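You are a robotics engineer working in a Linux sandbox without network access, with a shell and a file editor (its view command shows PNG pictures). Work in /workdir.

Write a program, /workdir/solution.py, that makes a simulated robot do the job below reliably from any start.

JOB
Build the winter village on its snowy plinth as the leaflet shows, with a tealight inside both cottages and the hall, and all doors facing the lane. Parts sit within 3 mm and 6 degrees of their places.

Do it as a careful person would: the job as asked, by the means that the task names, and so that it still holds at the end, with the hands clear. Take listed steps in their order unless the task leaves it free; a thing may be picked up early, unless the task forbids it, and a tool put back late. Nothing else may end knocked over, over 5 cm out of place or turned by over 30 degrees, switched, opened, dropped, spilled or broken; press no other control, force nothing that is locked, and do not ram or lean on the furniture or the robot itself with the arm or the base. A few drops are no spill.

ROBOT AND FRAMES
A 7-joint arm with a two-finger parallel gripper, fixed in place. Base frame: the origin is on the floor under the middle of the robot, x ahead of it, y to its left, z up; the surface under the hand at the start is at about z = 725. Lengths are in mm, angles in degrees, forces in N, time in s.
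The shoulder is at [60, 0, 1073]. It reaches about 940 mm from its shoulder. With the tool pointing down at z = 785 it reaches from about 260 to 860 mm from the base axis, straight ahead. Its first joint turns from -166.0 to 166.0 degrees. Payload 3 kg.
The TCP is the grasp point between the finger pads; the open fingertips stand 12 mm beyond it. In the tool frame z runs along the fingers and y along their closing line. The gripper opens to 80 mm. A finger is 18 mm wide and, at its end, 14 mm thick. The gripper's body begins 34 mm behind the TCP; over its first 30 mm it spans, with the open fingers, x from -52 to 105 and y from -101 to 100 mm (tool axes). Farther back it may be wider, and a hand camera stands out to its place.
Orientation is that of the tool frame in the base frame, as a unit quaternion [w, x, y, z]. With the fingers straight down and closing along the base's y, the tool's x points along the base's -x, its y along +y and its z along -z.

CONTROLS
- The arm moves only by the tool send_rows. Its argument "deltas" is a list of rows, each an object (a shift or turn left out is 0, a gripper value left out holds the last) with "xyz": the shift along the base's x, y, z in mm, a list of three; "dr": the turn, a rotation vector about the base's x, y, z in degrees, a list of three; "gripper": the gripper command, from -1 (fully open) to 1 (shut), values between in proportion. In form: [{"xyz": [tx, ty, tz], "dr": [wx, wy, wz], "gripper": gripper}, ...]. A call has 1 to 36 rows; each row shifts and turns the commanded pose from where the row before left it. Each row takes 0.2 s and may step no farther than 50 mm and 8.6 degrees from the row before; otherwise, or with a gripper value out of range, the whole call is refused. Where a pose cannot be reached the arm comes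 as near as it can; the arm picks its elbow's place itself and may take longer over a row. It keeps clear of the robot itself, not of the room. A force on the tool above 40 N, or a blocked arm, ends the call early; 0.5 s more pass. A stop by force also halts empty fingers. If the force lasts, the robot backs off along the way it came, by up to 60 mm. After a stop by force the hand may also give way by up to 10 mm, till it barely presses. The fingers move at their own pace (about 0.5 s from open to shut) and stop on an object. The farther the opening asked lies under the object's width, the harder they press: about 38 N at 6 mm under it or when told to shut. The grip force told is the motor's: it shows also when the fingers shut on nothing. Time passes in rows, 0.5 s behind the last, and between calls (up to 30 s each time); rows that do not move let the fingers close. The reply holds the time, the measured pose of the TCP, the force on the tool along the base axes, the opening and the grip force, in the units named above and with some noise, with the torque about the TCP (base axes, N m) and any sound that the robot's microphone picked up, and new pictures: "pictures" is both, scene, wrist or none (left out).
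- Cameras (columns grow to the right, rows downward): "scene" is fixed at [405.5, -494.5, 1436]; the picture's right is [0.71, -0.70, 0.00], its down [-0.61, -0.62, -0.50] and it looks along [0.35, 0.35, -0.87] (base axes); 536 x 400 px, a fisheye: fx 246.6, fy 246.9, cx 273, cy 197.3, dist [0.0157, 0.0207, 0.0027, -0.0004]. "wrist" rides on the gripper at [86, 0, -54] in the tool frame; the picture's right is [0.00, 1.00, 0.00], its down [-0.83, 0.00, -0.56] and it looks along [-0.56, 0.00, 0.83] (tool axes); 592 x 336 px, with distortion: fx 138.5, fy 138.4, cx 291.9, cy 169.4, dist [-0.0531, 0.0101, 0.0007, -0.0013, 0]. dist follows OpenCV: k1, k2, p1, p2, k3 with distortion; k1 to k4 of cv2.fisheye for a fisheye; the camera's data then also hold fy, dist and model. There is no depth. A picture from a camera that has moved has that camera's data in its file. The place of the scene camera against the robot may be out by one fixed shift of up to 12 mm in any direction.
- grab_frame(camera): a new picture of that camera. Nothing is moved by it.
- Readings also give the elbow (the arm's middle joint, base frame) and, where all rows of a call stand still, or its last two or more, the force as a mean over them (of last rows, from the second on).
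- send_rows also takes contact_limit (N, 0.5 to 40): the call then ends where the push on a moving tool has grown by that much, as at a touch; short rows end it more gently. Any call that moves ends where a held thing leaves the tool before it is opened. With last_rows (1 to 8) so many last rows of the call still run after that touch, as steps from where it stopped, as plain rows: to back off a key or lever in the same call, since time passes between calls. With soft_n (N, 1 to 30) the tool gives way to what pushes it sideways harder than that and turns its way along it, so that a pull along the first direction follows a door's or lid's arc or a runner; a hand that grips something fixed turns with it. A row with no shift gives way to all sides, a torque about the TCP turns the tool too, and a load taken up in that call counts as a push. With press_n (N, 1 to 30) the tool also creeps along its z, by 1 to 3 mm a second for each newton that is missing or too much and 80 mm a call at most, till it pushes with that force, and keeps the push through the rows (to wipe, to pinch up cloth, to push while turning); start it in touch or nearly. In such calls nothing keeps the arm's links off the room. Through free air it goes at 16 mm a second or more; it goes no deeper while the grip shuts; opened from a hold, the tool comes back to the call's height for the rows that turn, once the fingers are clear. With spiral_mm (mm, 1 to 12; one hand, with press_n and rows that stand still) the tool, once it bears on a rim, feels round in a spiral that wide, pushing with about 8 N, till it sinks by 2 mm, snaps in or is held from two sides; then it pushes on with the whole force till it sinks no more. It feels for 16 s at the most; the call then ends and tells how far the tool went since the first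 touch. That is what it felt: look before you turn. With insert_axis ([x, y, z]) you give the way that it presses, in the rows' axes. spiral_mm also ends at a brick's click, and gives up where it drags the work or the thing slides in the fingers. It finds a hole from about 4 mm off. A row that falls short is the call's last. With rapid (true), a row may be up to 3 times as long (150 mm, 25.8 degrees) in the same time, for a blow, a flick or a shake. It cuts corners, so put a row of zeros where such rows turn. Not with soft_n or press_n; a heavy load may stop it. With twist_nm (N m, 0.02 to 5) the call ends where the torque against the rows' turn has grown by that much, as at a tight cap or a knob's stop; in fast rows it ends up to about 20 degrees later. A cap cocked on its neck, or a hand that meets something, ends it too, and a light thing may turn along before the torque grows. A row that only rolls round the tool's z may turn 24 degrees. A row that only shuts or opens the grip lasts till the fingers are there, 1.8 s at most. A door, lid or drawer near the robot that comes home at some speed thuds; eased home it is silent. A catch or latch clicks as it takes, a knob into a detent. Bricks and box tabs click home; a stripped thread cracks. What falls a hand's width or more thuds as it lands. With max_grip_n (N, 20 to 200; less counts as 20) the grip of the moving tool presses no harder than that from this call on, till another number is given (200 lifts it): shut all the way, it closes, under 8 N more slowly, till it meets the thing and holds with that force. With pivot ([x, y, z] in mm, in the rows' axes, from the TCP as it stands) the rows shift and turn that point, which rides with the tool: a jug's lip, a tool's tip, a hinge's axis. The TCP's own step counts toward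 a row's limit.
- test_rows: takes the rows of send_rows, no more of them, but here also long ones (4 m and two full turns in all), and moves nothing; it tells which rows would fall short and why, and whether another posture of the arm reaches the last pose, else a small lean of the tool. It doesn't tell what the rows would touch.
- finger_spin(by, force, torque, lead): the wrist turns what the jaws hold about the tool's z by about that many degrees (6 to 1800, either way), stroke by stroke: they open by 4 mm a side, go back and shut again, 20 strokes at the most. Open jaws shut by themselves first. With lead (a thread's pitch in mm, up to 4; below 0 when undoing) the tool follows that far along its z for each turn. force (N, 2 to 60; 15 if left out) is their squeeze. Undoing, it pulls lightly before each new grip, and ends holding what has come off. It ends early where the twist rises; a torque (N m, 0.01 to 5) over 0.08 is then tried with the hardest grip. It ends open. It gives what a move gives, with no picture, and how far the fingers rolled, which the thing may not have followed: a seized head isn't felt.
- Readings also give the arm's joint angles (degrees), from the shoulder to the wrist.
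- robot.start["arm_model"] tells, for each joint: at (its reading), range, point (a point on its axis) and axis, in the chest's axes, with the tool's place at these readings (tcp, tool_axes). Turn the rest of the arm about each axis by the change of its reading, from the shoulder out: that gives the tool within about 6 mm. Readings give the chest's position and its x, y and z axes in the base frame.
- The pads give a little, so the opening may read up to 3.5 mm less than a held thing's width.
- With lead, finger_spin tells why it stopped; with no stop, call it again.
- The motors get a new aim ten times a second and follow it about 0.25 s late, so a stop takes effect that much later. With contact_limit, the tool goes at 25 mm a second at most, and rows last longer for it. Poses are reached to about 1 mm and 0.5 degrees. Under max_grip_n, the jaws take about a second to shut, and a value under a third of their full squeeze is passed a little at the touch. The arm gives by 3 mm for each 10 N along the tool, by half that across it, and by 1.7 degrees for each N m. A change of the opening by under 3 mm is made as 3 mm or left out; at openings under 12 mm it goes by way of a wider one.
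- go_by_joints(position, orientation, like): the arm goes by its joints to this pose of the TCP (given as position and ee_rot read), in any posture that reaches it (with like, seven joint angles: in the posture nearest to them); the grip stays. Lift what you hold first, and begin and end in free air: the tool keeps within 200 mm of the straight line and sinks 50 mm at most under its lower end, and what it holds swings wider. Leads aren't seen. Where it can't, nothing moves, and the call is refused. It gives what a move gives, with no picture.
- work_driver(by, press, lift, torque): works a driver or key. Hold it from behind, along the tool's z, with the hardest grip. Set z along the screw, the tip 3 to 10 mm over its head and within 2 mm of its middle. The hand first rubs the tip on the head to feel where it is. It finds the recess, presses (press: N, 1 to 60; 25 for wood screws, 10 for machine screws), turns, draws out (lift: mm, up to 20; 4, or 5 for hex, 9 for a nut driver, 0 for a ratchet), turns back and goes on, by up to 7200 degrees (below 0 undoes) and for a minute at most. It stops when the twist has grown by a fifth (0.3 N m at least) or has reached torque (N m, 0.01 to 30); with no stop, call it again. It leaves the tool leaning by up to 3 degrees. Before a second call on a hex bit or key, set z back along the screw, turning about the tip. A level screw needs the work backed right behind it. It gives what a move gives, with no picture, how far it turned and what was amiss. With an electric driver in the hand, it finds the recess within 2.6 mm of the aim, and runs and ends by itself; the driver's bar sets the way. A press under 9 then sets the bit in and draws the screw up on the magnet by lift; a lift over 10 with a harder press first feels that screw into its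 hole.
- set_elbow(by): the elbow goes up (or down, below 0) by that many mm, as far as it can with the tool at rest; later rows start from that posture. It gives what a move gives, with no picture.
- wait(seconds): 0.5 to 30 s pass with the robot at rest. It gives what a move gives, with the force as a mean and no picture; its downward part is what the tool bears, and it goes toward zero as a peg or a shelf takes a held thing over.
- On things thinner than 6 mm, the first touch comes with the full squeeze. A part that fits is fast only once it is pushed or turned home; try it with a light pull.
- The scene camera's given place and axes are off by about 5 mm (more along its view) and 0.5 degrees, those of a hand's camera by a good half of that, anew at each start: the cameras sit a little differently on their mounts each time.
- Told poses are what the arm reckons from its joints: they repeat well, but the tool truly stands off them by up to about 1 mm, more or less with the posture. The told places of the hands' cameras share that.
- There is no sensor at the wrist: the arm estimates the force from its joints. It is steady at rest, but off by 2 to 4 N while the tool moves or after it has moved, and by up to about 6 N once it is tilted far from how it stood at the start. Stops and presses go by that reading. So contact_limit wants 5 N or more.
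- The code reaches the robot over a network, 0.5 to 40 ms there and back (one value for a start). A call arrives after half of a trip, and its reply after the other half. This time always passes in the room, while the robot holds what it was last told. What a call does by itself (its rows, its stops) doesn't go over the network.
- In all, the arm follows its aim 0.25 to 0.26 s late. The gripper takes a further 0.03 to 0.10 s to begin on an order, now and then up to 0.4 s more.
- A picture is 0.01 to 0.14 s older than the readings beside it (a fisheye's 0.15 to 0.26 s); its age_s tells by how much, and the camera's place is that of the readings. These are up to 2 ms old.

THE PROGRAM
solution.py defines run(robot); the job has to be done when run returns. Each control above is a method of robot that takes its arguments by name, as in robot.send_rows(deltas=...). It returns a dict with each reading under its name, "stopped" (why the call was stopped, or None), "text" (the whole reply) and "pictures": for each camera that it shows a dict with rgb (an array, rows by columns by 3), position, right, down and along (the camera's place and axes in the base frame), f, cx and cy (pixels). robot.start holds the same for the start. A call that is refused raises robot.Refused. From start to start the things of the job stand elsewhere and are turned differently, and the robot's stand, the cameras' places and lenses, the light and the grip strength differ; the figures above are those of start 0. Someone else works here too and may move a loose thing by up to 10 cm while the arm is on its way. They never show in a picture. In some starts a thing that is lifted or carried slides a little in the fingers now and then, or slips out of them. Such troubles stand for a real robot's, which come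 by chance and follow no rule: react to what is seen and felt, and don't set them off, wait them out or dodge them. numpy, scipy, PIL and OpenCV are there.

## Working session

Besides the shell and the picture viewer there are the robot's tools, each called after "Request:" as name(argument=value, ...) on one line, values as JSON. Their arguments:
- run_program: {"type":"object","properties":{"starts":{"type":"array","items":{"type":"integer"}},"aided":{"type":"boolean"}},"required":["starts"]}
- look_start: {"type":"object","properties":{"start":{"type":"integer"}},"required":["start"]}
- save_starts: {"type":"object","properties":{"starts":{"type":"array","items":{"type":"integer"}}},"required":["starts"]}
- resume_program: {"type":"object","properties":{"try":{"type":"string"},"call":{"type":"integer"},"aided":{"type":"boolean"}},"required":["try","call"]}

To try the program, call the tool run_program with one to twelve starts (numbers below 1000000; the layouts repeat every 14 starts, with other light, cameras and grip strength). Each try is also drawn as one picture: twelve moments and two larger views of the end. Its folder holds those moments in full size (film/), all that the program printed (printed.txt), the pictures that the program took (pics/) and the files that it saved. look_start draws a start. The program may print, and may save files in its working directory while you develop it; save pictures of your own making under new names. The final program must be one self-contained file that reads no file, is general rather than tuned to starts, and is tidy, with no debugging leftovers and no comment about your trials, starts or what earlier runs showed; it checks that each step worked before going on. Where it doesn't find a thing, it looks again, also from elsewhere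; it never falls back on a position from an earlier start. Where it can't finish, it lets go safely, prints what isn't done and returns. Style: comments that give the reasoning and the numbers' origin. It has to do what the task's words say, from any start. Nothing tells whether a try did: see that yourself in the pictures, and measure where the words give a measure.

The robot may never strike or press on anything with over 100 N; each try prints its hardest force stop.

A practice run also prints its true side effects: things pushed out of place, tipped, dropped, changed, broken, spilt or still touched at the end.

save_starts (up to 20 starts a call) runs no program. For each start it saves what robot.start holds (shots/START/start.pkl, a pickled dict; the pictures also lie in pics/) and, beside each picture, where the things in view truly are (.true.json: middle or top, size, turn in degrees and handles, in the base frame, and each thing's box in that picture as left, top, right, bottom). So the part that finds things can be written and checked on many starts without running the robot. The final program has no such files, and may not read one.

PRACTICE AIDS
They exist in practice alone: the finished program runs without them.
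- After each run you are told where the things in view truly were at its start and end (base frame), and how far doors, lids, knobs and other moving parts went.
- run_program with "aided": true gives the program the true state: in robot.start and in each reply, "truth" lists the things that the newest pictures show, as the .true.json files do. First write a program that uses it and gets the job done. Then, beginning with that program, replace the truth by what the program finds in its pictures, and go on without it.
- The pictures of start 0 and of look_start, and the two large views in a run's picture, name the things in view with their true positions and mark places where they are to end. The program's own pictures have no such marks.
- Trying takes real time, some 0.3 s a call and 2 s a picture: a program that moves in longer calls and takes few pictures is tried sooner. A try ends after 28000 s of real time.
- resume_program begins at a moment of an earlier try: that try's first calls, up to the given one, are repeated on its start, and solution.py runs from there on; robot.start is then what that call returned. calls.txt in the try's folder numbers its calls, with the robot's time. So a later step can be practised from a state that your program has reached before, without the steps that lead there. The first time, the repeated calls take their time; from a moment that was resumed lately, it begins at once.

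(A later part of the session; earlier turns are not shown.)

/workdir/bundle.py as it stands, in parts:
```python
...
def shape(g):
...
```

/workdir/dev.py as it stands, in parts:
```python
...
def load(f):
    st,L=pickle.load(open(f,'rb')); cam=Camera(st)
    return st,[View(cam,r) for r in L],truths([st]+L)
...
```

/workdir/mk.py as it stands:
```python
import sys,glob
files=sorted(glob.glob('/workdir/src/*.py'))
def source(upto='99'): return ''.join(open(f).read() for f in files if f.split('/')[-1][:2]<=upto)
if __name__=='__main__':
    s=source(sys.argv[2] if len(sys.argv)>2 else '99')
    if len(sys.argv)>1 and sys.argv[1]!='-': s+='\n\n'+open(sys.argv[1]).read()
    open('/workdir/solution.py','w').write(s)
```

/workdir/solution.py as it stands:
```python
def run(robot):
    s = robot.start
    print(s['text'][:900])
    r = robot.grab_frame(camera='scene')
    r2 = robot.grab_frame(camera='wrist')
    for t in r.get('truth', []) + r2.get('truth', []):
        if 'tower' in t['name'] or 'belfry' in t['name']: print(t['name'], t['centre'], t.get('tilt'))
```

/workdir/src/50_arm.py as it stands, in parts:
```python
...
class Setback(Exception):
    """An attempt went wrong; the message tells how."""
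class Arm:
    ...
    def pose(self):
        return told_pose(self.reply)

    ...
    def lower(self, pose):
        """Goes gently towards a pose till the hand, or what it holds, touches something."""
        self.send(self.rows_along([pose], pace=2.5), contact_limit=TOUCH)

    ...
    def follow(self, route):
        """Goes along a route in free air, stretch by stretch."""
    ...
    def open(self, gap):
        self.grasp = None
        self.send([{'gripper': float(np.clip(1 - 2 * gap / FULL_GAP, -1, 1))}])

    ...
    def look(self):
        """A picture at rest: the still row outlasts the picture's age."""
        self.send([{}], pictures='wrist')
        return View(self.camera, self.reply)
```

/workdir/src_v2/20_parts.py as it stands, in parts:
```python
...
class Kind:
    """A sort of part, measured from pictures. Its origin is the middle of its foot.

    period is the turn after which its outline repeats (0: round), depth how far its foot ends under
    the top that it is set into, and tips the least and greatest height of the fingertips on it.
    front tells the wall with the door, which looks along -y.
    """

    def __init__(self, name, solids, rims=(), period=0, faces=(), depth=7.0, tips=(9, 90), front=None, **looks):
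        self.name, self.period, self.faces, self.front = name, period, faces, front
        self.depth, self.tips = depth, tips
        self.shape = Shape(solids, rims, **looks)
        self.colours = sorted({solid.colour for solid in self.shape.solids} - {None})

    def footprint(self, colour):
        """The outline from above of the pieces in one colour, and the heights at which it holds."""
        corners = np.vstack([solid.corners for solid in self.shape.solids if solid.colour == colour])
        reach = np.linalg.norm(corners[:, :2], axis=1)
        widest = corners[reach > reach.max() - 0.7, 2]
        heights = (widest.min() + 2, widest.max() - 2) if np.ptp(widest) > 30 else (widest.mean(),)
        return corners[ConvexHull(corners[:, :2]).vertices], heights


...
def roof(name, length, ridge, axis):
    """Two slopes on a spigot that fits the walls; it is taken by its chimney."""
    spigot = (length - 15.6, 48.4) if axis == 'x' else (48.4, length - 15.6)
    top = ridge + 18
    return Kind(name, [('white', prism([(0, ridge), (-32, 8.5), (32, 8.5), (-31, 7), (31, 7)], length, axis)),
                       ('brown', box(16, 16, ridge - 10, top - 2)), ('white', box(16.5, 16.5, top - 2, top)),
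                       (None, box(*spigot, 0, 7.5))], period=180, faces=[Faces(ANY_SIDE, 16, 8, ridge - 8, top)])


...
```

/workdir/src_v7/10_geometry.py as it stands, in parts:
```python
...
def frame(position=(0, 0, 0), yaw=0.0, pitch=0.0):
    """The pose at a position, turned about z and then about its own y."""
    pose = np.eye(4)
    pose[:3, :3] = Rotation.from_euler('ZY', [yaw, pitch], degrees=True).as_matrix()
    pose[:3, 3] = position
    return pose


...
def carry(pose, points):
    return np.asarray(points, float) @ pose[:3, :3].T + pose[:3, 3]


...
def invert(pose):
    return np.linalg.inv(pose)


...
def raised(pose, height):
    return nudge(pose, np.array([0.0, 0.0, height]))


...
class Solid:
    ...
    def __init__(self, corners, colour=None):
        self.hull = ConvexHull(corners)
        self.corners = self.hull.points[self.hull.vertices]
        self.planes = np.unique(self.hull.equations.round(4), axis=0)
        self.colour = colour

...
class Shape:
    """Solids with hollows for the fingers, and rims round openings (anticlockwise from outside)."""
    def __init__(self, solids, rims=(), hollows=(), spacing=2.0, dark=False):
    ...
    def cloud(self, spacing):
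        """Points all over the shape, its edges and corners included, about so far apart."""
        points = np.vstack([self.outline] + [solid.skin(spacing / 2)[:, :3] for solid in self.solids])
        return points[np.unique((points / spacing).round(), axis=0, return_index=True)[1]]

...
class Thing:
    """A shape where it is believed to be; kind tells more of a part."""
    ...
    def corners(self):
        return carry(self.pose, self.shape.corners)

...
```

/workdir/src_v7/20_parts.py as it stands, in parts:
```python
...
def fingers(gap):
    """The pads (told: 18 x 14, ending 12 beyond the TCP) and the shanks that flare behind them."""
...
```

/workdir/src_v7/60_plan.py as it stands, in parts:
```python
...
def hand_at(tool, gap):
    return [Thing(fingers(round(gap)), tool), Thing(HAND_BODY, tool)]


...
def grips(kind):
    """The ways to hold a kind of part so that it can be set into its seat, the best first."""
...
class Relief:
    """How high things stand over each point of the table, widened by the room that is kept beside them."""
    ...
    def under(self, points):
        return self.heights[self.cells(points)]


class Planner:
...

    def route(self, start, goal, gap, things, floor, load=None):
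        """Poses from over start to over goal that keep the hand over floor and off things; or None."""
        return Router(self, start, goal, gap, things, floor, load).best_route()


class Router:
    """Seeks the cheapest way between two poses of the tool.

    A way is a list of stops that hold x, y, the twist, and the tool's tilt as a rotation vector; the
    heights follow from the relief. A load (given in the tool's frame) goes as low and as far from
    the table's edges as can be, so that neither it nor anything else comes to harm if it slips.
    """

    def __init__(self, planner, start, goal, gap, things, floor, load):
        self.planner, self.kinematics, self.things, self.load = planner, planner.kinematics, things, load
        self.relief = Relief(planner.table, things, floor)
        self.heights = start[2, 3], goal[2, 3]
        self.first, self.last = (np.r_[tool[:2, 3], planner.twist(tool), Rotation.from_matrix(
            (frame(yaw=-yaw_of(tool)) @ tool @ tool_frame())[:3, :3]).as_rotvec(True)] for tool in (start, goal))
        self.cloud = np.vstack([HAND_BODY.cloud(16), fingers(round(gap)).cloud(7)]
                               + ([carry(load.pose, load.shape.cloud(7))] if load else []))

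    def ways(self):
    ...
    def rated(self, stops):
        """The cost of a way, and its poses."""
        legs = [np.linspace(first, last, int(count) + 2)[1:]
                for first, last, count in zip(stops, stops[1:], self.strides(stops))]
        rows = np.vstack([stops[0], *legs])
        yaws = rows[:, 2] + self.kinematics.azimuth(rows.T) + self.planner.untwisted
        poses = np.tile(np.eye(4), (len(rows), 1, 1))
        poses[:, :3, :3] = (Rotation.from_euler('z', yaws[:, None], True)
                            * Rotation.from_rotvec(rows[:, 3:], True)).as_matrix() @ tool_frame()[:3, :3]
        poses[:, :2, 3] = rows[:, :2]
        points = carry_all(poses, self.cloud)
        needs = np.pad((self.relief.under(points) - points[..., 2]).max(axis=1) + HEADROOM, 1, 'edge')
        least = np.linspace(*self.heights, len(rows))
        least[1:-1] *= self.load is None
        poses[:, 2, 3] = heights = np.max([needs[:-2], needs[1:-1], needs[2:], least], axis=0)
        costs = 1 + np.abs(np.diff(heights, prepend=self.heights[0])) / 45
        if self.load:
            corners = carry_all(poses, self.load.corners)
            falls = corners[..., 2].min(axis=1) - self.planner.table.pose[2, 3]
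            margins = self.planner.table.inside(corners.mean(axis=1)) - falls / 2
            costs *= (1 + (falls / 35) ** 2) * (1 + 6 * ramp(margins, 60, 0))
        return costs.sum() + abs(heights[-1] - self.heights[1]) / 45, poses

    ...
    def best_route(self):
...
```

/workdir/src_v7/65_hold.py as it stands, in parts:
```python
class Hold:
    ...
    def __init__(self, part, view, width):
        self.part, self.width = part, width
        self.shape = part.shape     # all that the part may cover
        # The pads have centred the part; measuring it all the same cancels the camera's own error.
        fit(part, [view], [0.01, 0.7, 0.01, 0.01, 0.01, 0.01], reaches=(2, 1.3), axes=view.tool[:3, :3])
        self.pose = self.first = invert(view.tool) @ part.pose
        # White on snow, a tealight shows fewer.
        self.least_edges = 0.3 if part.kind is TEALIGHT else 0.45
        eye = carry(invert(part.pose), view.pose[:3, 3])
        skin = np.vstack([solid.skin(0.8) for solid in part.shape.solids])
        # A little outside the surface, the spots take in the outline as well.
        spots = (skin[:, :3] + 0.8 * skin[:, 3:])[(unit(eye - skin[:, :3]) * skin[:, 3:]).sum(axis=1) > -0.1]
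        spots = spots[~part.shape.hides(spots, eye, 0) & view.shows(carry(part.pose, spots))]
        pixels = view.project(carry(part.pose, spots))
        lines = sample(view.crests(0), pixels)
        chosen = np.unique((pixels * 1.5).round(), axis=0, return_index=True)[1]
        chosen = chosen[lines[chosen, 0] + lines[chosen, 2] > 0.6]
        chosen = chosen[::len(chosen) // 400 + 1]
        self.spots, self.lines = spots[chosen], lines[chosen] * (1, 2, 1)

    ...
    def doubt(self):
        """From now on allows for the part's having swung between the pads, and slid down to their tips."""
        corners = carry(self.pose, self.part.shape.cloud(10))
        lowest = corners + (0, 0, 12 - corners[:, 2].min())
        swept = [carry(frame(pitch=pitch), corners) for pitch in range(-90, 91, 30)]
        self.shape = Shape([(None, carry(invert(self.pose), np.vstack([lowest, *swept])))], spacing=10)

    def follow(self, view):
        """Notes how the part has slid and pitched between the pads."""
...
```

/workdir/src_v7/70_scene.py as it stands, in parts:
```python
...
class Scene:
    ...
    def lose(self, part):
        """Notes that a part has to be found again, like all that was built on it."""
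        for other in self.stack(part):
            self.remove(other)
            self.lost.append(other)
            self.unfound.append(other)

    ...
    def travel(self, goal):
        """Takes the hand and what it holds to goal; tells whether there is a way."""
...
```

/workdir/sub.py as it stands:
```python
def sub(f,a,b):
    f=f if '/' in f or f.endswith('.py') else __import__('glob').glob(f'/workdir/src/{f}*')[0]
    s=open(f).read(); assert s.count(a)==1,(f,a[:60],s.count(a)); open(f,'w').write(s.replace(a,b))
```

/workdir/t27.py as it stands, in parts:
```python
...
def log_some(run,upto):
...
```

```bash
cd /workdir; grep -h -E "^  SLID|turned in the fingers" runs/0*/debug.txt | cut -c1-170 | tail -80; grep -n "sag" src/*.py; cat src/20_parts.py
```

```text
  SLID lamp call 1219 t 2098.5 [-0.  0.  0.  0. -0.  0.] 0.17 no truth
  SLID lamp call 403 t 611.2 [-0.  -0.   4.5  0.   0.  -0. ] 0.36 no truth
  SLID lamp call 406 t 614.0 [-0.  -0.   4.5  0.   0.   0. ] 0.32 no truth
  SLID long roof call 745 t 1437.3 [ 0. -0.  3.  0.  0. -0.] err [-0.5 -0.1 -0.8] yaw 0.3 tilt 0/0
SETBACK it has turned in the fingers call 1209 t 1994.4 [372.7, -261.6, 865.0] 15.2
  SLID short roof call 390 t 695.9 [-1.8 -0.   8.8 -0.  -0.  -0. ] err [-27.8   2.  -10.2] yaw 1.2 tilt 0/70
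SETBACK it has turned in the fingers call 393 t 698.5 [358.2, 8.2, 864.8] 15.4
  SLID short roof call 396 t 703.6 [-1.8 -0.   8.8 -0.  -0.  -0. ] no truth
SETBACK it has turned in the fingers call 1069 t 1677.9 [541.6, -428.3, 798.3] 19.9
  SLID fir call 1104 t 1740.1 [ -2.1   0.  -13.3   0.   15.    0. ] err [2.  1.7 0.7] yaw 0.0 tilt 58/59
  SLID fir call 1218 t 1942.7 [-0.2 -0.  -2.1 -0.   1.5 -0. ] err [0.6 0.9 1.8] yaw 0.0 tilt 34/35
SETBACK it has turned in the fingers call 1282 t 2063.5 [563.4, -421.8, 798.7] 19.9
  SLID lamp call 709 t 1256.3 [-2.2 -0.   2.  -0.   0.  -0. ] no truth
  SLID lamp call 742 t 1319.2 [-6.3 -0.   4.3 -0.  -0.   0. ] no truth
  SLID lamp call 821 t 1467.7 [-2.2  0.   2.  -0.   0.  -0. ] no truth
  SLID lamp call 855 t 1530.3 [-2.6 -0.   2.3 -0.   0.   0. ] no truth
  SLID lamp call 889 t 1593.5 [-5.9  0.   3.9  0.  -0.  -0. ] no truth
  SLID lamp call 923 t 1655.2 [-5.5  0.   3.6 -0.   0.   0. ] no truth
  SLID lamp call 957 t 1719.5 [-2.2  0.   2.  -0.  -0.  -0. ] no truth
  SLID lamp call 991 t 1782.3 [-2.2 -0.   2.   0.   0.  -0. ] no truth
  SLID lamp call 1088 t 1957.8 [-2.6 -0.   2.3  0.  -0.  -0. ] no truth
  SLID lamp call 1122 t 2020.9 [-2.6  0.   2.3 -0.   0.  -0. ] no truth
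  SLID lamp call 1167 t 2107.2 [-2.6 -0.   2.3 -0.  -0.   0. ] no truth
  SLID lamp call 1315 t 2384.6 [-2.2  0.   2.  -0.  -0.   0. ] no truth
  SLID lamp call 1378 t 2496.2 [-3.   0.   2.7 -0.  -0.  -0. ] no truth
  SLID lamp call 1412 t 2560.4 [-2.6 -0.   2.3  0.   0.  -0. ] no truth
  SLID fir call 1498 t 2736.5 [-2.2  0.   2.  -0.   0.   0. ] err [-0.9 -0.5 -1.7] yaw 0.0 tilt 29/30
SETBACK it has turned in the fingers call 1166 t 2149.1 [478.2, -273.4, 827.7] 20.0
  SLID tower call 342 t 576.9 [ 0.  -0.1 17.5 -0.   0.   0. ] err [0.1 1.  4.4] yaw 0.3 tilt 0/0
  SLID tower call 345 t 579.5 [ 0.  -0.1 17.5  0.  -0.   0. ] err [-0.7  0.5  4.5] yaw 0.3 tilt 0/0
  SLID short roof call 674 t 1176.1 [ 0.  -0.   2.5 -0.   0.   0. ] err [-0.4  0.6 -0.5] yaw 0.2 tilt 0/0
  SLID short roof call 677 t 1178.8 [ 0.  -0.   2.5  0.   0.   0. ] err [-0.6  0.3 -0.7] yaw 0.2 tilt 0/0
  SLID lamp call 895 t 1572.0 [ 2.7 -0.  -0.5 -0.   1.5  0. ] no truth
  SLID hall call 203 t 347.9 [-1.6  0.  17.   0.   0.   0. ] err [ 1.4  2.1 -2.2] yaw -1.7 tilt 0/0
  SLID hall call 206 t 351.3 [-1.6  0.  17.  -0.   0.   0. ] err [ 0.4  1.4 -2.3] yaw -1.7 tilt 0/0
  SLID fir call 1040 t 2012.8 [ 1.  -0.   3.5 -0.   0.  -0. ] err [1.2 0.5 1.5] yaw 0.0 tilt 0/1
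  SLID fir call 1043 t 2015.3 [ 1.  -0.   3.5  0.   0.  -0. ] err [1.  0.1 0.9] yaw 0.0 tilt 0/1
  SLID fir call 279 t 1281.4 [-0.3 -0.   3.1 -0.   0.   0. ] err [-0.3  1.8  2.2] yaw 0.0 tilt 0/0
  SLID fir call 282 t 1283.7 [-0.3 -0.   3.1  0.   0.   0. ] err [-0.2  1.7  1.6] yaw 0.0 tilt 0/0
  SLID lamp call 460 t 753.6 [-11.8  -0.    4.   -0.  -10.5  -0. ] no truth
  SLID lamp call 463 t 756.6 [-11.8   0.    4.   -0.  -10.5  -0. ] no truth
  SLID lamp call 377 t 595.2 [ 3.4  0.  -0.1  0.   3.   0. ] no truth
  SLID fir call 521 t 877.8 [-0.  0.  4.  0. -0. -0.] err [0.4 0.4 1.5] yaw 0.0 tilt 0/0
  SLID fir call 524 t 880.4 [-0.  0.  4.  0. -0. -0.] err [ 0.8 -0.1  1.7] yaw 0.0 tilt 0/0
SETBACK it has turned in the fingers call 679 t 1137.9 [355.4, -349.4, 804.9] 19.5
  SLID tealight call 125 t 240.7 [-0.  0.  4. -0.  0.  0.] err [-0.2 -1.2 -0.6] yaw 0.0 tilt 0/0
  SLID tealight call 128 t 243.3 [-0.  0.  4. -0.  0.  0.] err [ 0.4 -0.8 -0.7] yaw 0.0 tilt 0/0
  SLID fence call 744 t 1324.5 [ 1.5 -0.   7.3  0.   0.  -0. ] no truth
  SLID fence call 747 t 1327.2 [ 1.5 -0.   7.3 -0.  -0.  -0. ] no truth
  SLID tealight call 109 t 182.0 [-0.   0.   3.5 -0.  -0.   0. ] err [ 0.1 -1.   0.1] yaw 0.0 tilt 0/0
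  SLID tealight call 112 t 184.9 [-0.   0.   3.5 -0.  -0.  -0. ] err [ 0.1 -0.9  0.4] yaw 0.0 tilt 0/0
SETBACK it has turned in the fingers call 277 t 423.1 [458.6, 423.4, 824.7] 41.7
SETBACK it has turned in the fingers call 331 t 534.6 [449.4, 432.3, 836.6] 41.7
SETBACK it has turned in the fingers call 219 t 362.5 [338.3, -65.8, 831.4] 56.7
  SLID lamp call 385 t 592.4 [-0. -0.  3. -0. -0. -0.] err [ 0.7  0.6 -0.4] yaw 0.0 tilt 0/0
  SLID lamp call 388 t 595.2 [-0. -0.  3.  0. -0. -0.] err [0.7 0.6 0.5] yaw 0.0 tilt 0/0
  SLID fir call 1072 t 2065.0 [-13.7  -0.    9.2   0.    0.    0. ] err [ -0.1  -0.2 -12.7] yaw 0.0 tilt 17/12
  SLID tealight call 60 t 124.7 [-0.   0.   2.5 -0.  -0.   0. ] err [ 0.2 -0.2  0.4] yaw 0.0 tilt 0/0
  SLID tealight call 63 t 127.4 [-0.   0.   2.5 -0.  -0.   0. ] err [-0.   0.7  0.2] yaw 0.0 tilt 0/0
  SLID fence call 377 t 607.5 [-0.5  0.   2.4  0.   0.  -0. ] no truth
  SLID fence call 380 t 610.1 [-0.5  0.   2.4  0.   0.  -0. ] no truth
  SLID lamp call 431 t 685.8 [-1.  -0.   2.5 -0.  -0.   0. ] no truth
  SLID lamp call 434 t 688.4 [-1.  -0.   2.5 -0.  -0.  -0. ] no truth
SETBACK it has turned in the fingers call 364 t 600.2 [442.9, 206.8, 891.2] 39.6
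SETBACK it has turned in the fingers call 428 t 753.2 [457.4, 424.6, 825.8] 41.6
  SLID hall call 285 t 510.4 [ 1.4  0.   3.2 -0.   0.   0. ] err [ 0.8 -7.3 14.2] yaw 0.4 tilt 0/11
  SLID hall call 290 t 520.6 [ 1.4  0.   3.2 -0.   0.   0. ] no truth
  SLID lamp call 488 t 884.4 [-0.  -0.   2.5  0.  -0.   0. ] no truth
  SLID lamp call 491 t 886.9 [-0.  -0.   2.5  0.  -0.   0. ] no truth
SETBACK it has turned in the fingers call 733 t 1340.4 [727.6, -91.6, 807.9] 13.8
  SLID fir call 871 t 1580.0 [ 2.2  0.   5.  -0.  -0.  -0. ] err [ 0.7 -0.2  1.1] yaw 0.0 tilt 0/1
  SLID fir call 874 t 1582.5 [2.2 0.  5.  0.  0.  0. ] err [ 0.4 -0.5  0.6] yaw 0.0 tilt 0/1
SETBACK it has turned in the fingers call 721 t 1261.0 [668.4, -19.8, 759.2] 19.5
  SLID lamp call 1129 t 2077.7 [ 0. -0.  3.  0.  0.  0.] err [ 0.8 -1.6 -0.2] yaw 0.0 tilt 0/2
  SLID lamp call 1132 t 2080.5 [ 0. -0.  3. -0.  0.  0.] err [ 0.8 -1.2 -0.1] yaw 0.0 tilt 0/2
SETBACK it has turned in the fingers call 812 t 1541.3 [147.4, 650.1, 764.7] 40.3
SETBACK it has turned in the fingers call 927 t 1750.7 [346.6, 466.6, 892.8] 40.3
SETBACK it has turned in the fingers call 968 t 1836.1 [347.2, 465.4, 892.6] 40.3
  SLID hall call 219 t 373.3 [ 1.8  0.   4.1  0.   0.  -0. ] err [ 0.2  0.5 -5. ] yaw 0.2 tilt 0/0
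  SLID hall call 222 t 377.0 [ 1.8  0.   4.1  0.   0.  -0. ] err [-0.   0.6 -4.2] yaw 0.2 tilt 0/0
src/20_parts.py:53:    front tells the wall with the door, which looks along -y, and sag how much farther than other
src/20_parts.py:57:    def __init__(self, name, solids, rims=(), period=0, faces=(), depth=7.0, tips=(9, 90), front=None, sag=0, **looks):
src/20_parts.py:59:        self.depth, self.tips, self.sag = depth, tips, sag
src/20_parts.py:95:                period=180, faces=[Faces(ANY_SIDE, 16, 8, ridge - 8, top)], sag=12)
src/50_arm.py:67:    """An attempt went wrong; the message tells how."""
src/60_plan.py:49:    """A wide grip leaves the open fingers little room, and one off the middle lets the part sag."""
src/65_hold.py:32:        return Thing(self.shape, invert(tool) @ raised(tool @ self.pose, -self.part.kind.sag))
src/80_job.py:77:        if not self.scene.travel(raised(pose @ invert(self.scene.hold.pose), height + self.scene.hold.part.kind.sag)):


# ---------------------------------------------------------------------------- the hand and kit

FULL_GAP = 80.0
CAMERA_PLACE = (86, 0, -54)
TABLE = 725.0           # as told; the plinth's pictures refine it
# Kept from each joint's end for the corrections that follow a plan. The elbow needs little, since
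# the arm can swing it aside.
JOINT_RESERVE = np.array([8, 8, 8, 2, 8, 5, 6])


@functools.cache
def fingers(gap):
    """The pads (told: 18 x 14, ending 12 beyond the TCP) and the shanks that flare behind them."""
    solids = []
    for side in (-1, 1):
        solids.append(box(18, 14, -10, 12, y=side * (gap / 2 + 7)))
        solids.append(np.vstack([rectangle(18, 12, -9, y=side * (gap / 2 + 9)),
                                 rectangle(22, 24, -35, y=side * (gap / 2 + 18))]))
    return Shape([(None, solid) for solid in solids], spacing=3)


@functools.cache
def hand_outline(gap):
    """What the hand covers in its own pictures."""
    return Shape([(None, box(60, 202, -100, -35))] + [(None, s.corners) for s in fingers(gap).solids], spacing=50)


# The told extents of the gripper's body, split into the pieces that the scene camera shows.
HAND_BODY = Shape([(None, corners) for corners in (
    np.vstack([rectangle(46, 202, -34), rectangle(64, 204, -100)]),      # palm
    box(30, 48, -100, -42, x=-38),                                       # box at its back
    box(36, 34, -86, -44, x=90),                                         # camera
    box(90, 16, -112, -72, x=45),                                        # camera's stalk
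    box(110, 204, -165, -100), box(130, 130, -280, -165))], spacing=5)   # wrist

# Two opposite faces to pinch: the tool's yaws on the part, the width between the faces, how far
# they run to either side of the middle (0 on turned parts), their bottom and top, and how far they
# lie off the part's middle along the closing line.
Faces = collections.namedtuple('Faces', 'yaws width run bottom top aside', defaults=[0])
# Spots (x, z) on a front wall's marks and beside them, and the weights of log red, green and blue
# by which the marks stand out by about 1.
Front = collections.namedtuple('Front', 'marks plain weights')
ACROSS_X, ACROSS_Y, ANY_SIDE, ALL_ROUND = (90, 270), (0, 180), range(0, 360, 90), range(0, 360, 15)


class Kind:
    """A sort of part, measured from pictures. Its origin is the middle of its foot.

    period is the turn after which its outline repeats (0: round), depth how far its foot ends under
    the top that it is set into, and tips the least and greatest height of the fingertips on it.
    front tells the wall with the door, which looks along -y, and sag how much farther than other
    parts it can slide without falling.
    """

    def __init__(self, name, solids, rims=(), period=0, faces=(), depth=7.0, tips=(9, 90), front=None, sag=0, **looks):
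        self.name, self.period, self.faces, self.front = name, period, faces, front
        self.depth, self.tips, self.sag = depth, tips, sag
        self.shape = Shape(solids, rims, **looks)
        self.centroid = np.average([solid.centroid for solid in self.shape.solids], axis=0,
                                   weights=[solid.hull.volume for solid in self.shape.solids])
        self.colours = sorted({solid.colour for solid in self.shape.solids} - {None})

    def footprint(self, colour):
        """The outline from above of the pieces in one colour, and the heights at which it holds."""
        corners = np.vstack([solid.corners for solid in self.shape.solids if solid.colour == colour])
        reach = np.linalg.norm(corners[:, :2], axis=1)
        widest = corners[reach > reach.max() - 0.7, 2]
        heights = (widest.min() + 2, widest.max() - 2) if np.ptp(widest) > 30 else (widest.mean(),)
        return corners[ConvexHull(corners[:, :2]).vertices], heights


def walls(name, colour, width, depth, faces, front):
    """An open box, 62 high, with walls of 4."""
    rims = [rectangle(width - 8, depth - 8, 62), rectangle(width - 8, depth - 8, 0)[::-1]]
    return Kind(name, [(colour, box(width, depth, 0, 62))], rims, 180, faces, front=front,
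                hollows=[box(width - 8, depth - 8, -50, 112)])


def cottage(colour, weights):
    # The brown door hardly shows on red, but only the front has windows in a gable wall.
    return walls(f'{colour} cottage', colour, 58, 76,
                 [Faces(ACROSS_X, 58, 38, 0, 62), Faces(ACROSS_Y, 76, 29, 0, 62)],
                 Front([(-12, 48), (12, 48), (12, 28)], [(-12, 59), (0, 58), (12, 59), (12, 10), (0, 10)], weights))


def roof(name, length, ridge, axis):
    """Two slopes on a spigot that fits the walls; it is taken by its chimney, whose cap may catch a slip."""
    spigot = (length - 15.6, 48.4) if axis == 'x' else (48.4, length - 15.6)
    top = ridge + 18
    return Kind(name, [('white', prism([(0, ridge), (-32, 8.5), (32, 8.5), (-31, 7), (31, 7)], length, axis)),
                       ('brown', box(16, 16, ridge - 10, top - 2)), ('white', box(16.5, 16.5, top - 2, top)),
                       (None, box(*spigot, 0, 7.5))],
                period=180, faces=[Faces(ANY_SIDE, 16, 8, ridge - 8, top)], sag=12)


CHURCH_DOOR = Front(*([(x, z) for x in (-out, out) for z in (11, 16, 21)] for out in (3, 15)), (0, -0.5, 0))
SOCKET = 27.6
# A tealight is low, so the fingertips go with it into the house's recess, 5 over its foot.
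TEALIGHT = Kind('tealight', [('white', lathe((38, 0), (38, 20))), ('amber', lathe((5.5, 20), (8, 26), (1, 36)))],
                faces=[Faces(ALL_ROUND, 38, 0, 0, 20)], depth=12.0, tips=(7, 15))
RED, BLUE = cottage('red', (0, 0.7, 0)), cottage('blue', (0, 1.1, -0.8))
# The hall is longer than the hand opens; endwise it can be taken by one wall only.
HALL = walls('hall', 'cream', 100, 58, [Faces(ACROSS_Y, 58, 50, 0, 62), Faces(ACROSS_X, 4, 25, 0, 62, 48),
                                        Faces(ACROSS_X, 4, 25, 0, 62, -48)], CHURCH_DOOR)
SHORT_ROOF, LONG_ROOF = roof('short roof', 82, 41, 'y'), roof('long roof', 106, 43, 'x')
TOWER = Kind('tower', [('cream', box(42, 42, 0, 88))], [rectangle(SOCKET, SOCKET, 88)], 90,
             [Faces(ANY_SIDE, 42, 21, 0, 88)], front=CHURCH_DOOR)
BELFRY = Kind('belfry', [('brown', box(38, 38, 7, 39)), (None, box(26, 26, 0, 7.5))],
              [rectangle(SOCKET, SOCKET, 39)], 90, [Faces(ANY_SIDE, 38, 19, 7, 39)])
# The spire is wider than the belfry, so the fingertips may reach down past its skirt.
SPIRE = Kind('spire', [('teal', np.vstack([box(41, 41, 7, 18), rectangle(5, 5, 59)])), (None, box(26, 26, 0, 7.5)),
                       ('amber', lathe((2, 60), (5.4, 62), (5.4, 63.5), (2, 65.4)))],
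             period=90, faces=[Faces(ANY_SIDE, 41, 20, 7, 18)], tips=(2.5, 12))
# At other heights the rim of the lamp's cap meets a groove in the pads and may stay caught in it.
LAMP = Kind('lamp', [('black', lathe((24, 0), (24, 7), (6, 10))), ('black', lathe((5, 8), (5, 56))),
                     ('amber', lathe((15, 55), (15, 66.5))), ('black', lathe((17, 66.5), (17, 67.2), (1, 76)))],
            faces=[Faces(ALL_ROUND, 17, 0, 55, 67)], tips=(53, 53))
FIR = Kind('fir', [('brown', lathe((30, 0), (30, 9))), ('green', lathe((36, 11), (36, 21), (18, 31))),
                   ('green', lathe((28, 31.5), (28, 39), (13.5, 50))), ('green', lathe((20, 50), (20, 58), (0, 76)))],
           faces=[Faces(ALL_ROUND, 20, 0, 50, 58)], tips=(44, 52), dark=True)
# Only a hand that lies along the fence has room in front of the church, so it is pinched endwise.
FENCE = Kind('fence', [('white', box(80, 18, 0, 7)), ('brown', box(75, 4, 7, 37))],
             period=180, faces=[Faces(ACROSS_X, 75, 2, 10, 33), Faces(ACROSS_Y, 4, 37, 10, 33)])

# The leaflet's steps 2 to 8: each part, its x and y on the plinth, and the step it stands on, if
# any. The lane lies on the plinth's -y side, so no part is turned against the plinth.
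Step = collections.namedtuple('Step', 'name kind x y on', defaults=[None])
STEPS = [
    Step("red cottage's tealight", TEALIGHT, -165, 40), Step("hall's tealight", TEALIGHT, 34, 50),
    Step("blue cottage's tealight", TEALIGHT, 168, 40),
    Step('red cottage', RED, -165, 40), Step('hall', HALL, 34, 50), Step('blue cottage', BLUE, 168, 40),
    Step("red cottage's roof", SHORT_ROOF, -165, 40, 'red cottage'), Step("hall's roof", LONG_ROOF, 34, 50, 'hall'),
    Step("blue cottage's roof", SHORT_ROOF, 168, 40, 'blue cottage'),
    Step('tower', TOWER, -62, 50), Step('belfry', BELFRY, -62, 50, 'tower'), Step('spire', SPIRE, -62, 50, 'belfry'),
    Step('fence', FENCE, -35, -62), Step('left lamp', LAMP, -118, -62), Step('right lamp', LAMP, 75, -68),
    Step('left fir', FIR, -190, -62), Step('middle fir', FIR, 108, -20), Step('right fir', FIR, 185, -62)]
STEP_NAMED = {step.name: step for step in STEPS}
PLINTH_TOP, RECESS_FLOOR, WELL_FLOOR, PLAY = 22.0, 15.0, 10.0, 0.8


def recess(step):
    """The rim of the recess that takes a step's part: its foot, with the play all round."""
    width, depth = np.ptp(step.kind.shape.solids[0].corners[:, :2], axis=0) + 2 * PLAY
    if step.kind.period:
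        return rectangle(width, depth, PLINTH_TOP, step.x, step.y)
    return ring(width, PLINTH_TOP, step.x, step.y, corners=24)


RECESSES = [recess(step) for step in STEPS if step.on is None and step.kind is not TEALIGHT]
FLOORS = [rim + (0, 0, RECESS_FLOOR - PLINTH_TOP) for rim in RECESSES]
FLOORS += [recess(step) + (0, 0, z - PLINTH_TOP) for step in STEPS[:3] for z in (RECESS_FLOOR, WELL_FLOOR)]
LANES = [rectangle(198, 18, PLINTH_TOP, -75, -30.5), rectangle(24, 120, PLINTH_TOP, 34, -40)]
PLINTH = Kind('plinth', [('white', box(440, 200, 0, PLINTH_TOP))], RECESSES, period=360, spacing=4.0,
              hollows=[np.vstack([floor, floor + (0, 0, 57)]) for floor in FLOORS[:3]])
# An A3 card that stands like a tent; its printed side looks along -y.
LEAFLET = Kind('leaflet', [('white', prism([(-98, 0), (97, 0), (22, 278), (25, 278)], 420, 'x'))],
               period=360, spacing=8.0)
```

```bash
cd /workdir; sed -n 272,352p src/60_plan.py; cat sub.py; grep -n "load" src/*.py | grep -v "^src/60_plan"
```

```text
    def can_take(self, part, things):
        """Whether things leave the hand some way to take a part that stands."""
        return any(self.picking(part, grip, things, ()) for grip in grips(part.kind))

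    def obstructs(self, thing, part, grip):
        """Whether a thing keeps the hand or the forearm from a part, at the first pose of a grip."""
        tool = part.pose @ grip.poses[0]
        return not (all(self.room(pose, opening(grip.width), [thing]) for pose in (tool, entry_to(tool, part)))
                    and self.reaches(tool, [thing]))

    def least_blocked(self, part, choices, things):
        """Of the grips in choices, the one on a part that the fewest things obstruct, and those things."""
        singles = [grip._replace(poses=[pose]) for grip in choices for pose in grip.poses]
        options = [(grip, [thing for thing in things if thing is not part and self.obstructs(thing, part, grip)])
                   for grip in singles if self.picking(part, grip, [self.table.plinth, *self.table.leaflet], ())]
        return min(options, key=lambda option: len(option[1]), default=(None, []))

    def placing(self, part, grip, things):
        def dislike(tool):
            # Facing the plinth's middle, the camera sees the most of it.
            return 0.04 * (1 + tool[:2, 0] @ unit(self.table.plinth.middle - tool[:3, 3])[:2])

        # What is built is known more closely than what is loose.
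        return self.best_pose(part, grip, release(grip.width), things, 0.3, dislike)

    def plan(self, part, seat, things, failed=()):
        """The best grip that both takes a part and sets it on its seat, unlike the poses that failed."""
        others, best = [thing for thing in things if thing is not part], None
        for grip in grips(part.kind):
            if best and grip.merit < best.merit + 0.05:
                break
            place = self.placing(Thing(part.kind, seat), grip, others)
            if place and not (best and grip.merit - place[0] <= best.merit):
                pick = self.picking(part, grip, others, failed)
                if pick and not (best and grip.merit - place[0] - pick[0] <= best.merit):
                    best = Plan(grip.merit - place[0] - pick[0], grip.width, pick[1], place[1] @ invert(pick[1]))
        return best

    def free_spots(self, near, things):
        """Places on the mat with room round them, within easy reach and off its edges, the best first."""
        points = grid(self.table.pose, *self.table.size, 10)
        taken = Relief(self.table, things, 0).under(points) > 0
        room = np.minimum(10 * cv2.distanceTransform((~taken).astype(np.uint8), cv2.DIST_L2, 5), 100)
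        radius = np.linalg.norm(points[..., :2] - self.kinematics.shoulder[:2], axis=2)
        merit = room - np.linalg.norm(points - near, axis=2) / 10 - (np.abs(radius - 530) - 130).clip(0) / 2
        merit -= (110 - self.table.inside(points)).clip(0) + self.chance.uniform(0, 300 * self.whim, merit.shape)
        spots = []
        for index in np.argsort(-merit, axis=None):
            point = points.reshape(-1, 3)[index]
            if room.flat[index] > 25 and all(np.linalg.norm(point - spot) > 50 for spot in spots) and len(spots) < 10:
                spots.append(point)
        return spots

    def rests(self, kind, grip, tool, things):
        """Poses on the mat in which a part can be set down that is held with a grip, now at tool."""
        for spot in self.free_spots(tool[:3, 3], things):
            for turn in (0, 45, -45, 90, -90, 135, -135, 180):
                yaw = yaw_of(tool) + turn - yaw_of(grip.rest @ grip.poses[0])
                part = Thing(kind, frame(spot, yaw) @ grip.rest)
                if all(part.gap_to(thing, 15) >= 15 for thing in things):
                    place = self.best_pose(part, grip, opening(grip.width), things, 1.0, lambda _: 0)
                    if place and place[0] < 0.2:
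                        yield part.pose

    def plan_aside(self, part, choices, things, failed=(), suits=lambda pose: True, village=()):
        """A plan that takes a part by one of the grips in choices to a free spot, in a pose that suits.

        If it stands there, it must not get shut in by village, which will be built before its turn.
        """
        others, picks = [thing for thing in things if thing is not part], []
        for grip in choices:
            if len(picks) >= 3 and grip.merit < max(picks, key=lambda entry: entry[0])[0]:
                break
            if pick := self.picking(part, grip, others, failed):
                picks.append((grip.merit - pick[0], grip._replace(poses=[pick[1]])))
        for merit, grip in sorted(picks, key=lambda entry: -entry[0])[:6]:
            tool, load = part.pose @ grip.poses[0], Thing(part.kind, invert(grip.poses[0]))
            rests = (pose for pose in self.rests(part.kind, grip, tool, others)
                     if tilt_of(pose) > 1 or self.can_take(Thing(part.kind, pose), village))
            for pose in itertools.islice(rests, 24):
def sub(f,a,b):
    f=f if '/' in f or f.endswith('.py') else __import__('glob').glob(f'/workdir/src/{f}*')[0]
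    s=open(f).read(); assert s.count(a)==1,(f,a[:60],s.count(a)); open(f,'w').write(s.replace(a,b))
src/65_hold.py:30:    def load(self, tool):
src/70_scene.py:106:        load = self.hold and self.hold.load(goal)
src/70_scene.py:107:        floor = self.level + self.unknown_height if load else self.floor
src/70_scene.py:108:        route = self.planner.route(self.arm.aim, goal, self.arm.gap, self.things + self.unfound, floor, load)
```

```bash
cd /workdir; python - <<'E'
from sub import sub
sub('20','''    front tells the wall with the door, which looks along -y, and sag how much farther than other
    parts it can slide without falling.
''','''    front tells the wall with the door, which looks along -y.
''')
sub('20','tips=(9, 90), front=None, sag=0, **looks):','tips=(9, 90), front=None, **looks):')
sub('20','self.depth, self.tips, self.sag = depth, tips, sag','self.depth, self.tips = depth, tips')
sub('20','ridge - 8, top)], sag=12)','ridge - 8, top)])')
sub('20','it is taken by its chimney, whose cap may catch a slip."""','it is taken by its chimney."""')
sub('65','''        # White on snow, a tealight shows fewer.
''','''        # It may slide as far as the pads reach down its sides and still hang in them. sag is by how much it
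        # has to go higher over things than the headroom, to clear them by 4 mm even then.
        pinched = part.corners[np.abs(carry(invert(view.tool), part.corners)[:, 1]) > width / 2 - 1.5]
        self.sag = np.clip(pinched[:, 2].max() - hand_at(view.tool, width)[0].bottom + 4 - HEADROOM, 0, 20)
        # White on snow, a tealight shows fewer edges than other parts.
''')
sub('65','''    def load(self, tool):
        """What has to be kept clear on the way, in the tool's frame; tool tells which way is down."""
        return Thing(self.shape, invert(tool) @ raised(tool @ self.pose, -self.part.kind.sag))

''','')
sub('65','''        self.shape = Shape([(None, carry(invert(self.pose), np.vstack([lowest, *swept])))], spacing=10)
''','''        self.shape = Shape([(None, carry(invert(self.pose), np.vstack([lowest, *swept])))], spacing=10)
        self.sag = 0
''')
sub('70','''        load = self.hold and self.hold.load(goal)
''','''        load, sag = (Thing(self.hold.shape, self.hold.pose), self.hold.sag) if self.hold else (None, 0)
''')
sub('70','self.things + self.unfound, floor, load)','self.things + self.unfound, floor, load, sag)')
sub('80','''        if not self.scene.travel(raised(pose @ invert(self.scene.hold.pose), height + self.scene.hold.part.kind.sag)):
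            raise Setback('there is no way to carry it')
        view = self.arm.look()
        self.scene.hold.follow(view)
''','''        hold = self.scene.hold
        if not self.scene.travel(raised(pose @ invert(hold.pose), height + hold.sag)):
            raise Setback('there is no way to carry it')
        view = self.arm.look()
        hold.follow(view)
''')
sub('60','''    def route(self, start, goal, gap, things, floor, load=None):''','''    def route(self, start, goal, gap, things, floor, load=None, sag=0):''')
sub('60','floor, load).best_route()','floor, load, sag).best_route()')
sub('60','''    the table's edges as can be, so that neither it nor anything else comes to harm if it slips.
''','''    the table's edges as can be, so that neither it nor anything else comes to harm if it slips. Over
    things it goes higher by sag: sliding onto the mat does no harm, but sliding into a tower does.
''')
sub('60','def __init__(self, planner, start, goal, gap, things, floor, load):','def __init__(self, planner, start, goal, gap, things, floor, load, sag):')
sub('60','''        self.relief = Relief(planner.table, things, floor)
''','''        self.relief, self.floor = Relief(planner.table, things, floor), floor
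''')
sub('60','''        self.cloud = np.vstack([HAND_BODY.cloud(16), fingers(round(gap)).cloud(7)]
                               + ([carry(load.pose, load.shape.cloud(7))] if load else []))
''','''        hand = np.vstack([HAND_BODY.cloud(16), fingers(round(gap)).cloud(7)])
        self.cloud = np.vstack([hand, carry(load.pose, load.shape.cloud(7))]) if load else hand
        self.sags = sag * (np.arange(len(self.cloud)) >= len(hand))
''')
sub('60','''        needs = np.pad((self.relief.under(points) - points[..., 2]).max(axis=1) + HEADROOM, 1, 'edge')
''','''        under = self.relief.under(points)
        under += self.sags * (under > self.floor + 1)
        needs = np.pad((under - points[..., 2]).max(axis=1) + HEADROOM, 1, 'edge')
''')
E
grep -n "def corners" -A3 src/10_geometry.py; grep -n "class Thing" -A45 src/10_geometry.py; cat dev.py | head -30
```

```text
225:    def corners(self):
226-        return carry(self.pose, self.shape.corners)
227-
228-    @property
214:class Thing:
215-    """A shape where it is believed to be; kind tells more of a part."""
216-
217-    def __init__(self, kind, pose):
218-        self.kind, self.shape, self.pose = kind, getattr(kind, 'shape', kind), pose
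219-
220-    @property
221-    def middle(self):
222-        return carry(self.pose, self.shape.middle)
223-
224-    @property
225-    def corners(self):
226-        return carry(self.pose, self.shape.corners)
227-
228-    @property
229-    def top(self):
230-        return self.corners[:, 2].max()
231-
232-    @property
233-    def bottom(self):
234-        return self.corners[:, 2].min()
235-
236-    def distance_to(self, point):
237-        """Over the table, from the thing's middle."""
238-        return np.linalg.norm(self.middle[:2] - point[:2])
239-
240-    def hides(self, points, eye, grow=0):
241-        back = invert(self.pose)
242-        return self.shape.hides(carry(back, points), carry(back, eye), grow)
243-
244-    def depth_in(self, other):
245-        """How deep the thing reaches into another one's outline."""
246-        return -other.shape.distance(carry(invert(other.pose) @ self.pose, self.shape.outline)).min()
247-
248-    def gap_to(self, other, limit):
249-        """The least distance to another thing (below 0 where they overlap), or limit if it is more."""
250-        if np.linalg.norm(self.middle - other.middle) < self.shape.size + other.shape.size + limit:
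251-            into = invert(other.pose) @ self.pose
252-            for shape, points in ((other.shape, carry(into, self.shape.outline)),
253-                                  (self.shape, carry(invert(into), other.shape.corners))):
254-                near = points[((points > shape.low - abs(limit)) & (points < shape.high + abs(limit))).all(axis=1)]
255-                if len(near):
256-                    limit = min(limit, shape.clearance(near).min())
257-        return limit
import pickle,glob,time,mk
exec(mk.source())
np.set_printoptions(suppress=True,precision=2,linewidth=200)
NAMES={'snowy plinth':PLINTH,'battery tealight':TEALIGHT,'red cottage':RED,'blue cottage':BLUE,'short snowy roof':SHORT_ROOF,'long snowy roof':LONG_ROOF,'cream church hall':HALL,'cream church tower':TOWER,'brown belfry':BELFRY,'teal spire':SPIRE,'green wooden fir':FIR,'black lamp post':LAMP,'brown picket fence':FENCE,'winter village leaflet':LEAFLET}
LOGS=sorted(glob.glob('/workdir/runs/01[23]_*/log.pkl'))
def truths(replies):
    T=[]
    for r in replies:
        for t in r.get('truth',[]):
            if t['name'] in NAMES:
                th=Thing(NAMES[t['name']],frame([*t['centre'][:2],t['foot_top_z'][0]+.3],t['yaw']))
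                if not any(o.kind is th.kind and o.distance_to(th.pose[:3,3])<5 for o in T): T.append(th)
    return T
def load(f):
    st,L=pickle.load(open(f,'rb')); cam=Camera(st)
    return st,[View(cam,r) for r in L],truths([st]+L)
def overlay(v,things,k=2,others=None,crop=None):
    im=cv2.resize((v.light[...,::-1]**(.8/2.2)*255).clip(0,255).astype(np.uint8),None,fx=k,fy=k,interpolation=cv2.INTER_CUBIC)
    for t in things:
        P=carry(t.pose,edges_in(v,t,things if others is None else others)[:,:3])
        for p in v.project(P): cv2.circle(im,tuple((((p+.5)*k-.5)*16).astype(int)),10,(255,0,255),-1,cv2.LINE_AA,4)
    if crop is not None:
        c=np.clip(v.project(crop[0]).astype(int),crop[1],[592-crop[1],336-crop[1]]); im=im[(c[1]-crop[1])*k:(c[1]+crop[1])*k,(c[0]-crop[1])*k:(c[0]+crop[1])*k]
    return im[::-1,::-1].copy()
def tile(ims,n,name='a'):
    ims=list(ims)
    while len(ims)%n: ims.append(ims[0]*0)
    cv2.imwrite(f'/workdir/v/{name}.png',np.vstack([np.hstack(ims[i:i+n]) for i in range(0,len(ims),n)]))
def log(run):
    import re,ast
```

```bash
cd /workdir; cat > t67.py <<'E'
exec(open('dev.py').read())
for kind in dict.fromkeys(s.kind for s in STEPS):
    out=[]
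    for g in grips(kind)[:40:6]:
        part=Thing(kind,frame()); tool=g.poses[0]
        pinched = part.corners[np.abs(carry(invert(tool), part.corners)[:, 1]) > g.width / 2 - 1.5]
        out.append(round(pinched[:, 2].max() - hand_at(tool, g.width)[0].bottom))
    print(kind.name,out)
E
python t67.py; grep -h "^ pick" runs/03[0-6]*/debug.txt | awk '{k=$2" "$3; for(i=1;i<=NF;i++){if($i=="lean")l=$(i+1); if($i=="h")h=$(i+1)}; print k,l,h}' | sed 's/ call//' | sort | uniq -c | sort -k2,2 -k1,1nr | awk '$1>3' | head -60
```

```text
tealight [13, 9, 13, 13, 9, 13]
red cottage [28, 30, 26, 31, 27, 28, 23]
hall [28, 30, 26, 31, 27, 23, 12]
blue cottage [28, 30, 26, 31, 27, 28, 23]
short roof [23, 15, 23, 15, 15, 19, 23]
long roof [23, 15, 23, 15, 15, 19, 14]
tower [28, 24, 30, 20, 26, 28, 33]
belfry [28, 26, 24, 30, 26, 18, 12]
spire [16, 12]
fence [25, 21, 25, 25, 17, 21, 17]
lamp [14, 14, 14, 14, 14]
fir [10, 12, 12, 11]
     17 belfry 0 23
      6 belfry 12 23
      8 blue cottage 0 46
      5 blue cottage 0 58
      9 fence 0 24
      6 fence 12 26
      5 fence -12 26
     59 fir 0 60
     20 hall 0 46
     13 hall 0 58
     43 lamp 0 65
     21 long roof 0 50
     33 red cottage 0 46
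     71 short roof 0 48
     22 spire -45 17
      9 spire -35 17
     73 tealight 0 19
      4 tealight 0 23
      4 tealight 12 25
     21 tower 0 76
      5 tower -12 72
```

```bash
cd /workdir; cat > t68.py <<'E'
exec(open('t27.py').read().split("if __name__")[0])
import re
for run in sys.argv[1:]:
    st,L,cam=log_some(run,2000)
    txt=open(glob.glob(f'/workdir/runs/{run}')[0]+'/debug.txt').read()
    out=[]
    for m in re.finditer(r' placed (.*?) call (\d+)',txt):
        n=int(m.group(2))
        for i in range(n,n-9,-1):
            nm,k,r=L[i]
            d=k.get('deltas',[{}])
            if k.get('contact_limit')==6 and abs(d[0].get('xyz',[0,0,9])[2])<2.6:
                want=sum(x['xyz'][2] for x in d); got=r['position'][2]-L[i-1][2]['position'][2]
                out.append(f"{m.group(1)[-6:]}:{'S' if r['stopped'] else '-'}{got-want-4:.1f}/{r['wrist_force'][2]:.0f}"); break
    print(run,' '.join(out))
E
ls -d runs/03[3-8]*/ | head -40; python t68.py $(ls -d runs/037*/ | sed 's/runs\///;s/\///' | head -5)
```

```text
runs/033_start59/
runs/033_start62/
runs/034_start52/
runs/034_start62/
runs/034_start63/
runs/034_start64/
runs/034_start65/
runs/034_start66/
runs/034_start67/
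runs/034_start71/
runs/035_start72/
runs/035_start73/
runs/035_start74/
runs/035_start75/
runs/035_start76/
runs/035_start77/
runs/036_start78/
runs/036_start79/
runs/036_start80/
runs/036_start81/
runs/036_start82/
runs/036_start83/
runs/036_start84/
runs/036_start85/
runs/037_start86/
runs/037_start87/
runs/037_start88/
runs/037_start89/
runs/037_start90/
runs/037_start91/
runs/038_start92/
runs/038_start93/
runs/038_start94/
runs/038_start95/
runs/038_start96/
runs/038_start97/
037_start86 alight:S2.5/2 alight:S-0.9/2 alight:S-0.6/1 ottage:S0.3/4 hall:S-0.8/4 ottage:S0.1/0 s roof:S0.8/2 s roof:S-0.7/4 s roof:S-0.9/4 tower:S-0.8/3 belfry:S-0.4/1 spire:S1.1/1 fence:S1.3/2 t lamp:S-0.6/3 t lamp:S-0.4/3 ft fir:S0.7/4 le fir:S1.1/3 ht fir:S1.2/4
037_start87 alight:S0.1/1 alight:S0.2/1 alight:S-0.3/-1 ottage:S-0.4/3 hall:S-0.3/-2 ottage:S6.5/-1 s roof:S0.0/1 s roof:S0.0/1 s roof:S0.4/-0 tower:S0.4/-0 belfry:S0.2/2 spire:S-0.1/-1 fence:S1.0/1 t lamp:S-1.4/1 t lamp:S-0.6/0 ft fir:S1.0/-0 le fir:S1.4/1 ht fir:S-0.5/1
037_start88 alight:S0.1/0 alight:S-0.4/1 alight:S-0.8/1 ottage:S-0.1/1 hall:S-0.4/1 ottage:S-0.4/1 s roof:S-0.4/2 s roof:S0.0/-0 s roof:S-0.2/2 tower:S-0.3/1 belfry:S-0.5/1 spire:S0.4/-0 fence:S0.7/6 t lamp:S-1.0/1 t lamp:S0.7/2 ft fir:S1.5/4 le fir:S1.6/-0 ht fir:S1.7/3
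037_start89 alight:S-1.0/2 alight:S0.0/2 alight:S0.6/4 ottage:S-0.4/1 hall:S-0.4/1 ottage:S-0.2/1 s roof:S0.2/2 s roof:S0.8/2 s roof:S0.3/2 tower:S-0.2/3 belfry:S0.0/2 spire:S0.8/1 fence:S1.4/1 t lamp:S-0.8/0 s roof:S0.5/1 s roof:S0.9/1 t lamp:S-0.6/2 ft fir:S0.9/0 le fir:S1.2/1 ht fir:S0.7/3
037_start90 alight:S-0.1/0 alight:S0.7/1 alight:S-0.8/3 ottage:S-1.0/0 hall:S-0.8/1 ottage:S-0.9/1 s roof:S0.7/1 s roof:S0.2/1 s roof:S0.6/1 tower:S-0.2/1 belfry:S0.5/-0 spire:S0.4/2 fence:S1.5/0 t lamp:S-1.0/1 t lamp:S-0.3/0 ft fir:S1.1/3 le fir:S1.9/1 ht fir:S1.6/1
```

```bash
cd /workdir; python - <<'E'
from sub import sub
sub('80','''        arm.lower(raised(tool, -4))
        if arm.pose[2, 3] - tool[2, 3] > step.kind.depth + SEATED:
            raise Setback('something is in the way of its seat')
''','''        arm.lower(raised(tool, -4 * SEATED))
        if arm.pose[2, 3] - tool[2, 3] > step.kind.depth + SEATED:
            raise Setback('something is in the way of its seat')
        if arm.pose[2, 3] - tool[2, 3] < -3 * SEATED and step.on:
            scene.lose(scene.built[step.on])
            raise Setback('there is nothing under it')
''')
sub('80','''SEATED = 2.0            # a part that stops higher than this over its seat stands on the rim''','''SEATED = 2.0            # a part meets its seat within so much of the height planned; higher up it is on the rim''')
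E
python mk.py x_stat.py
```

```text
(no output)
```

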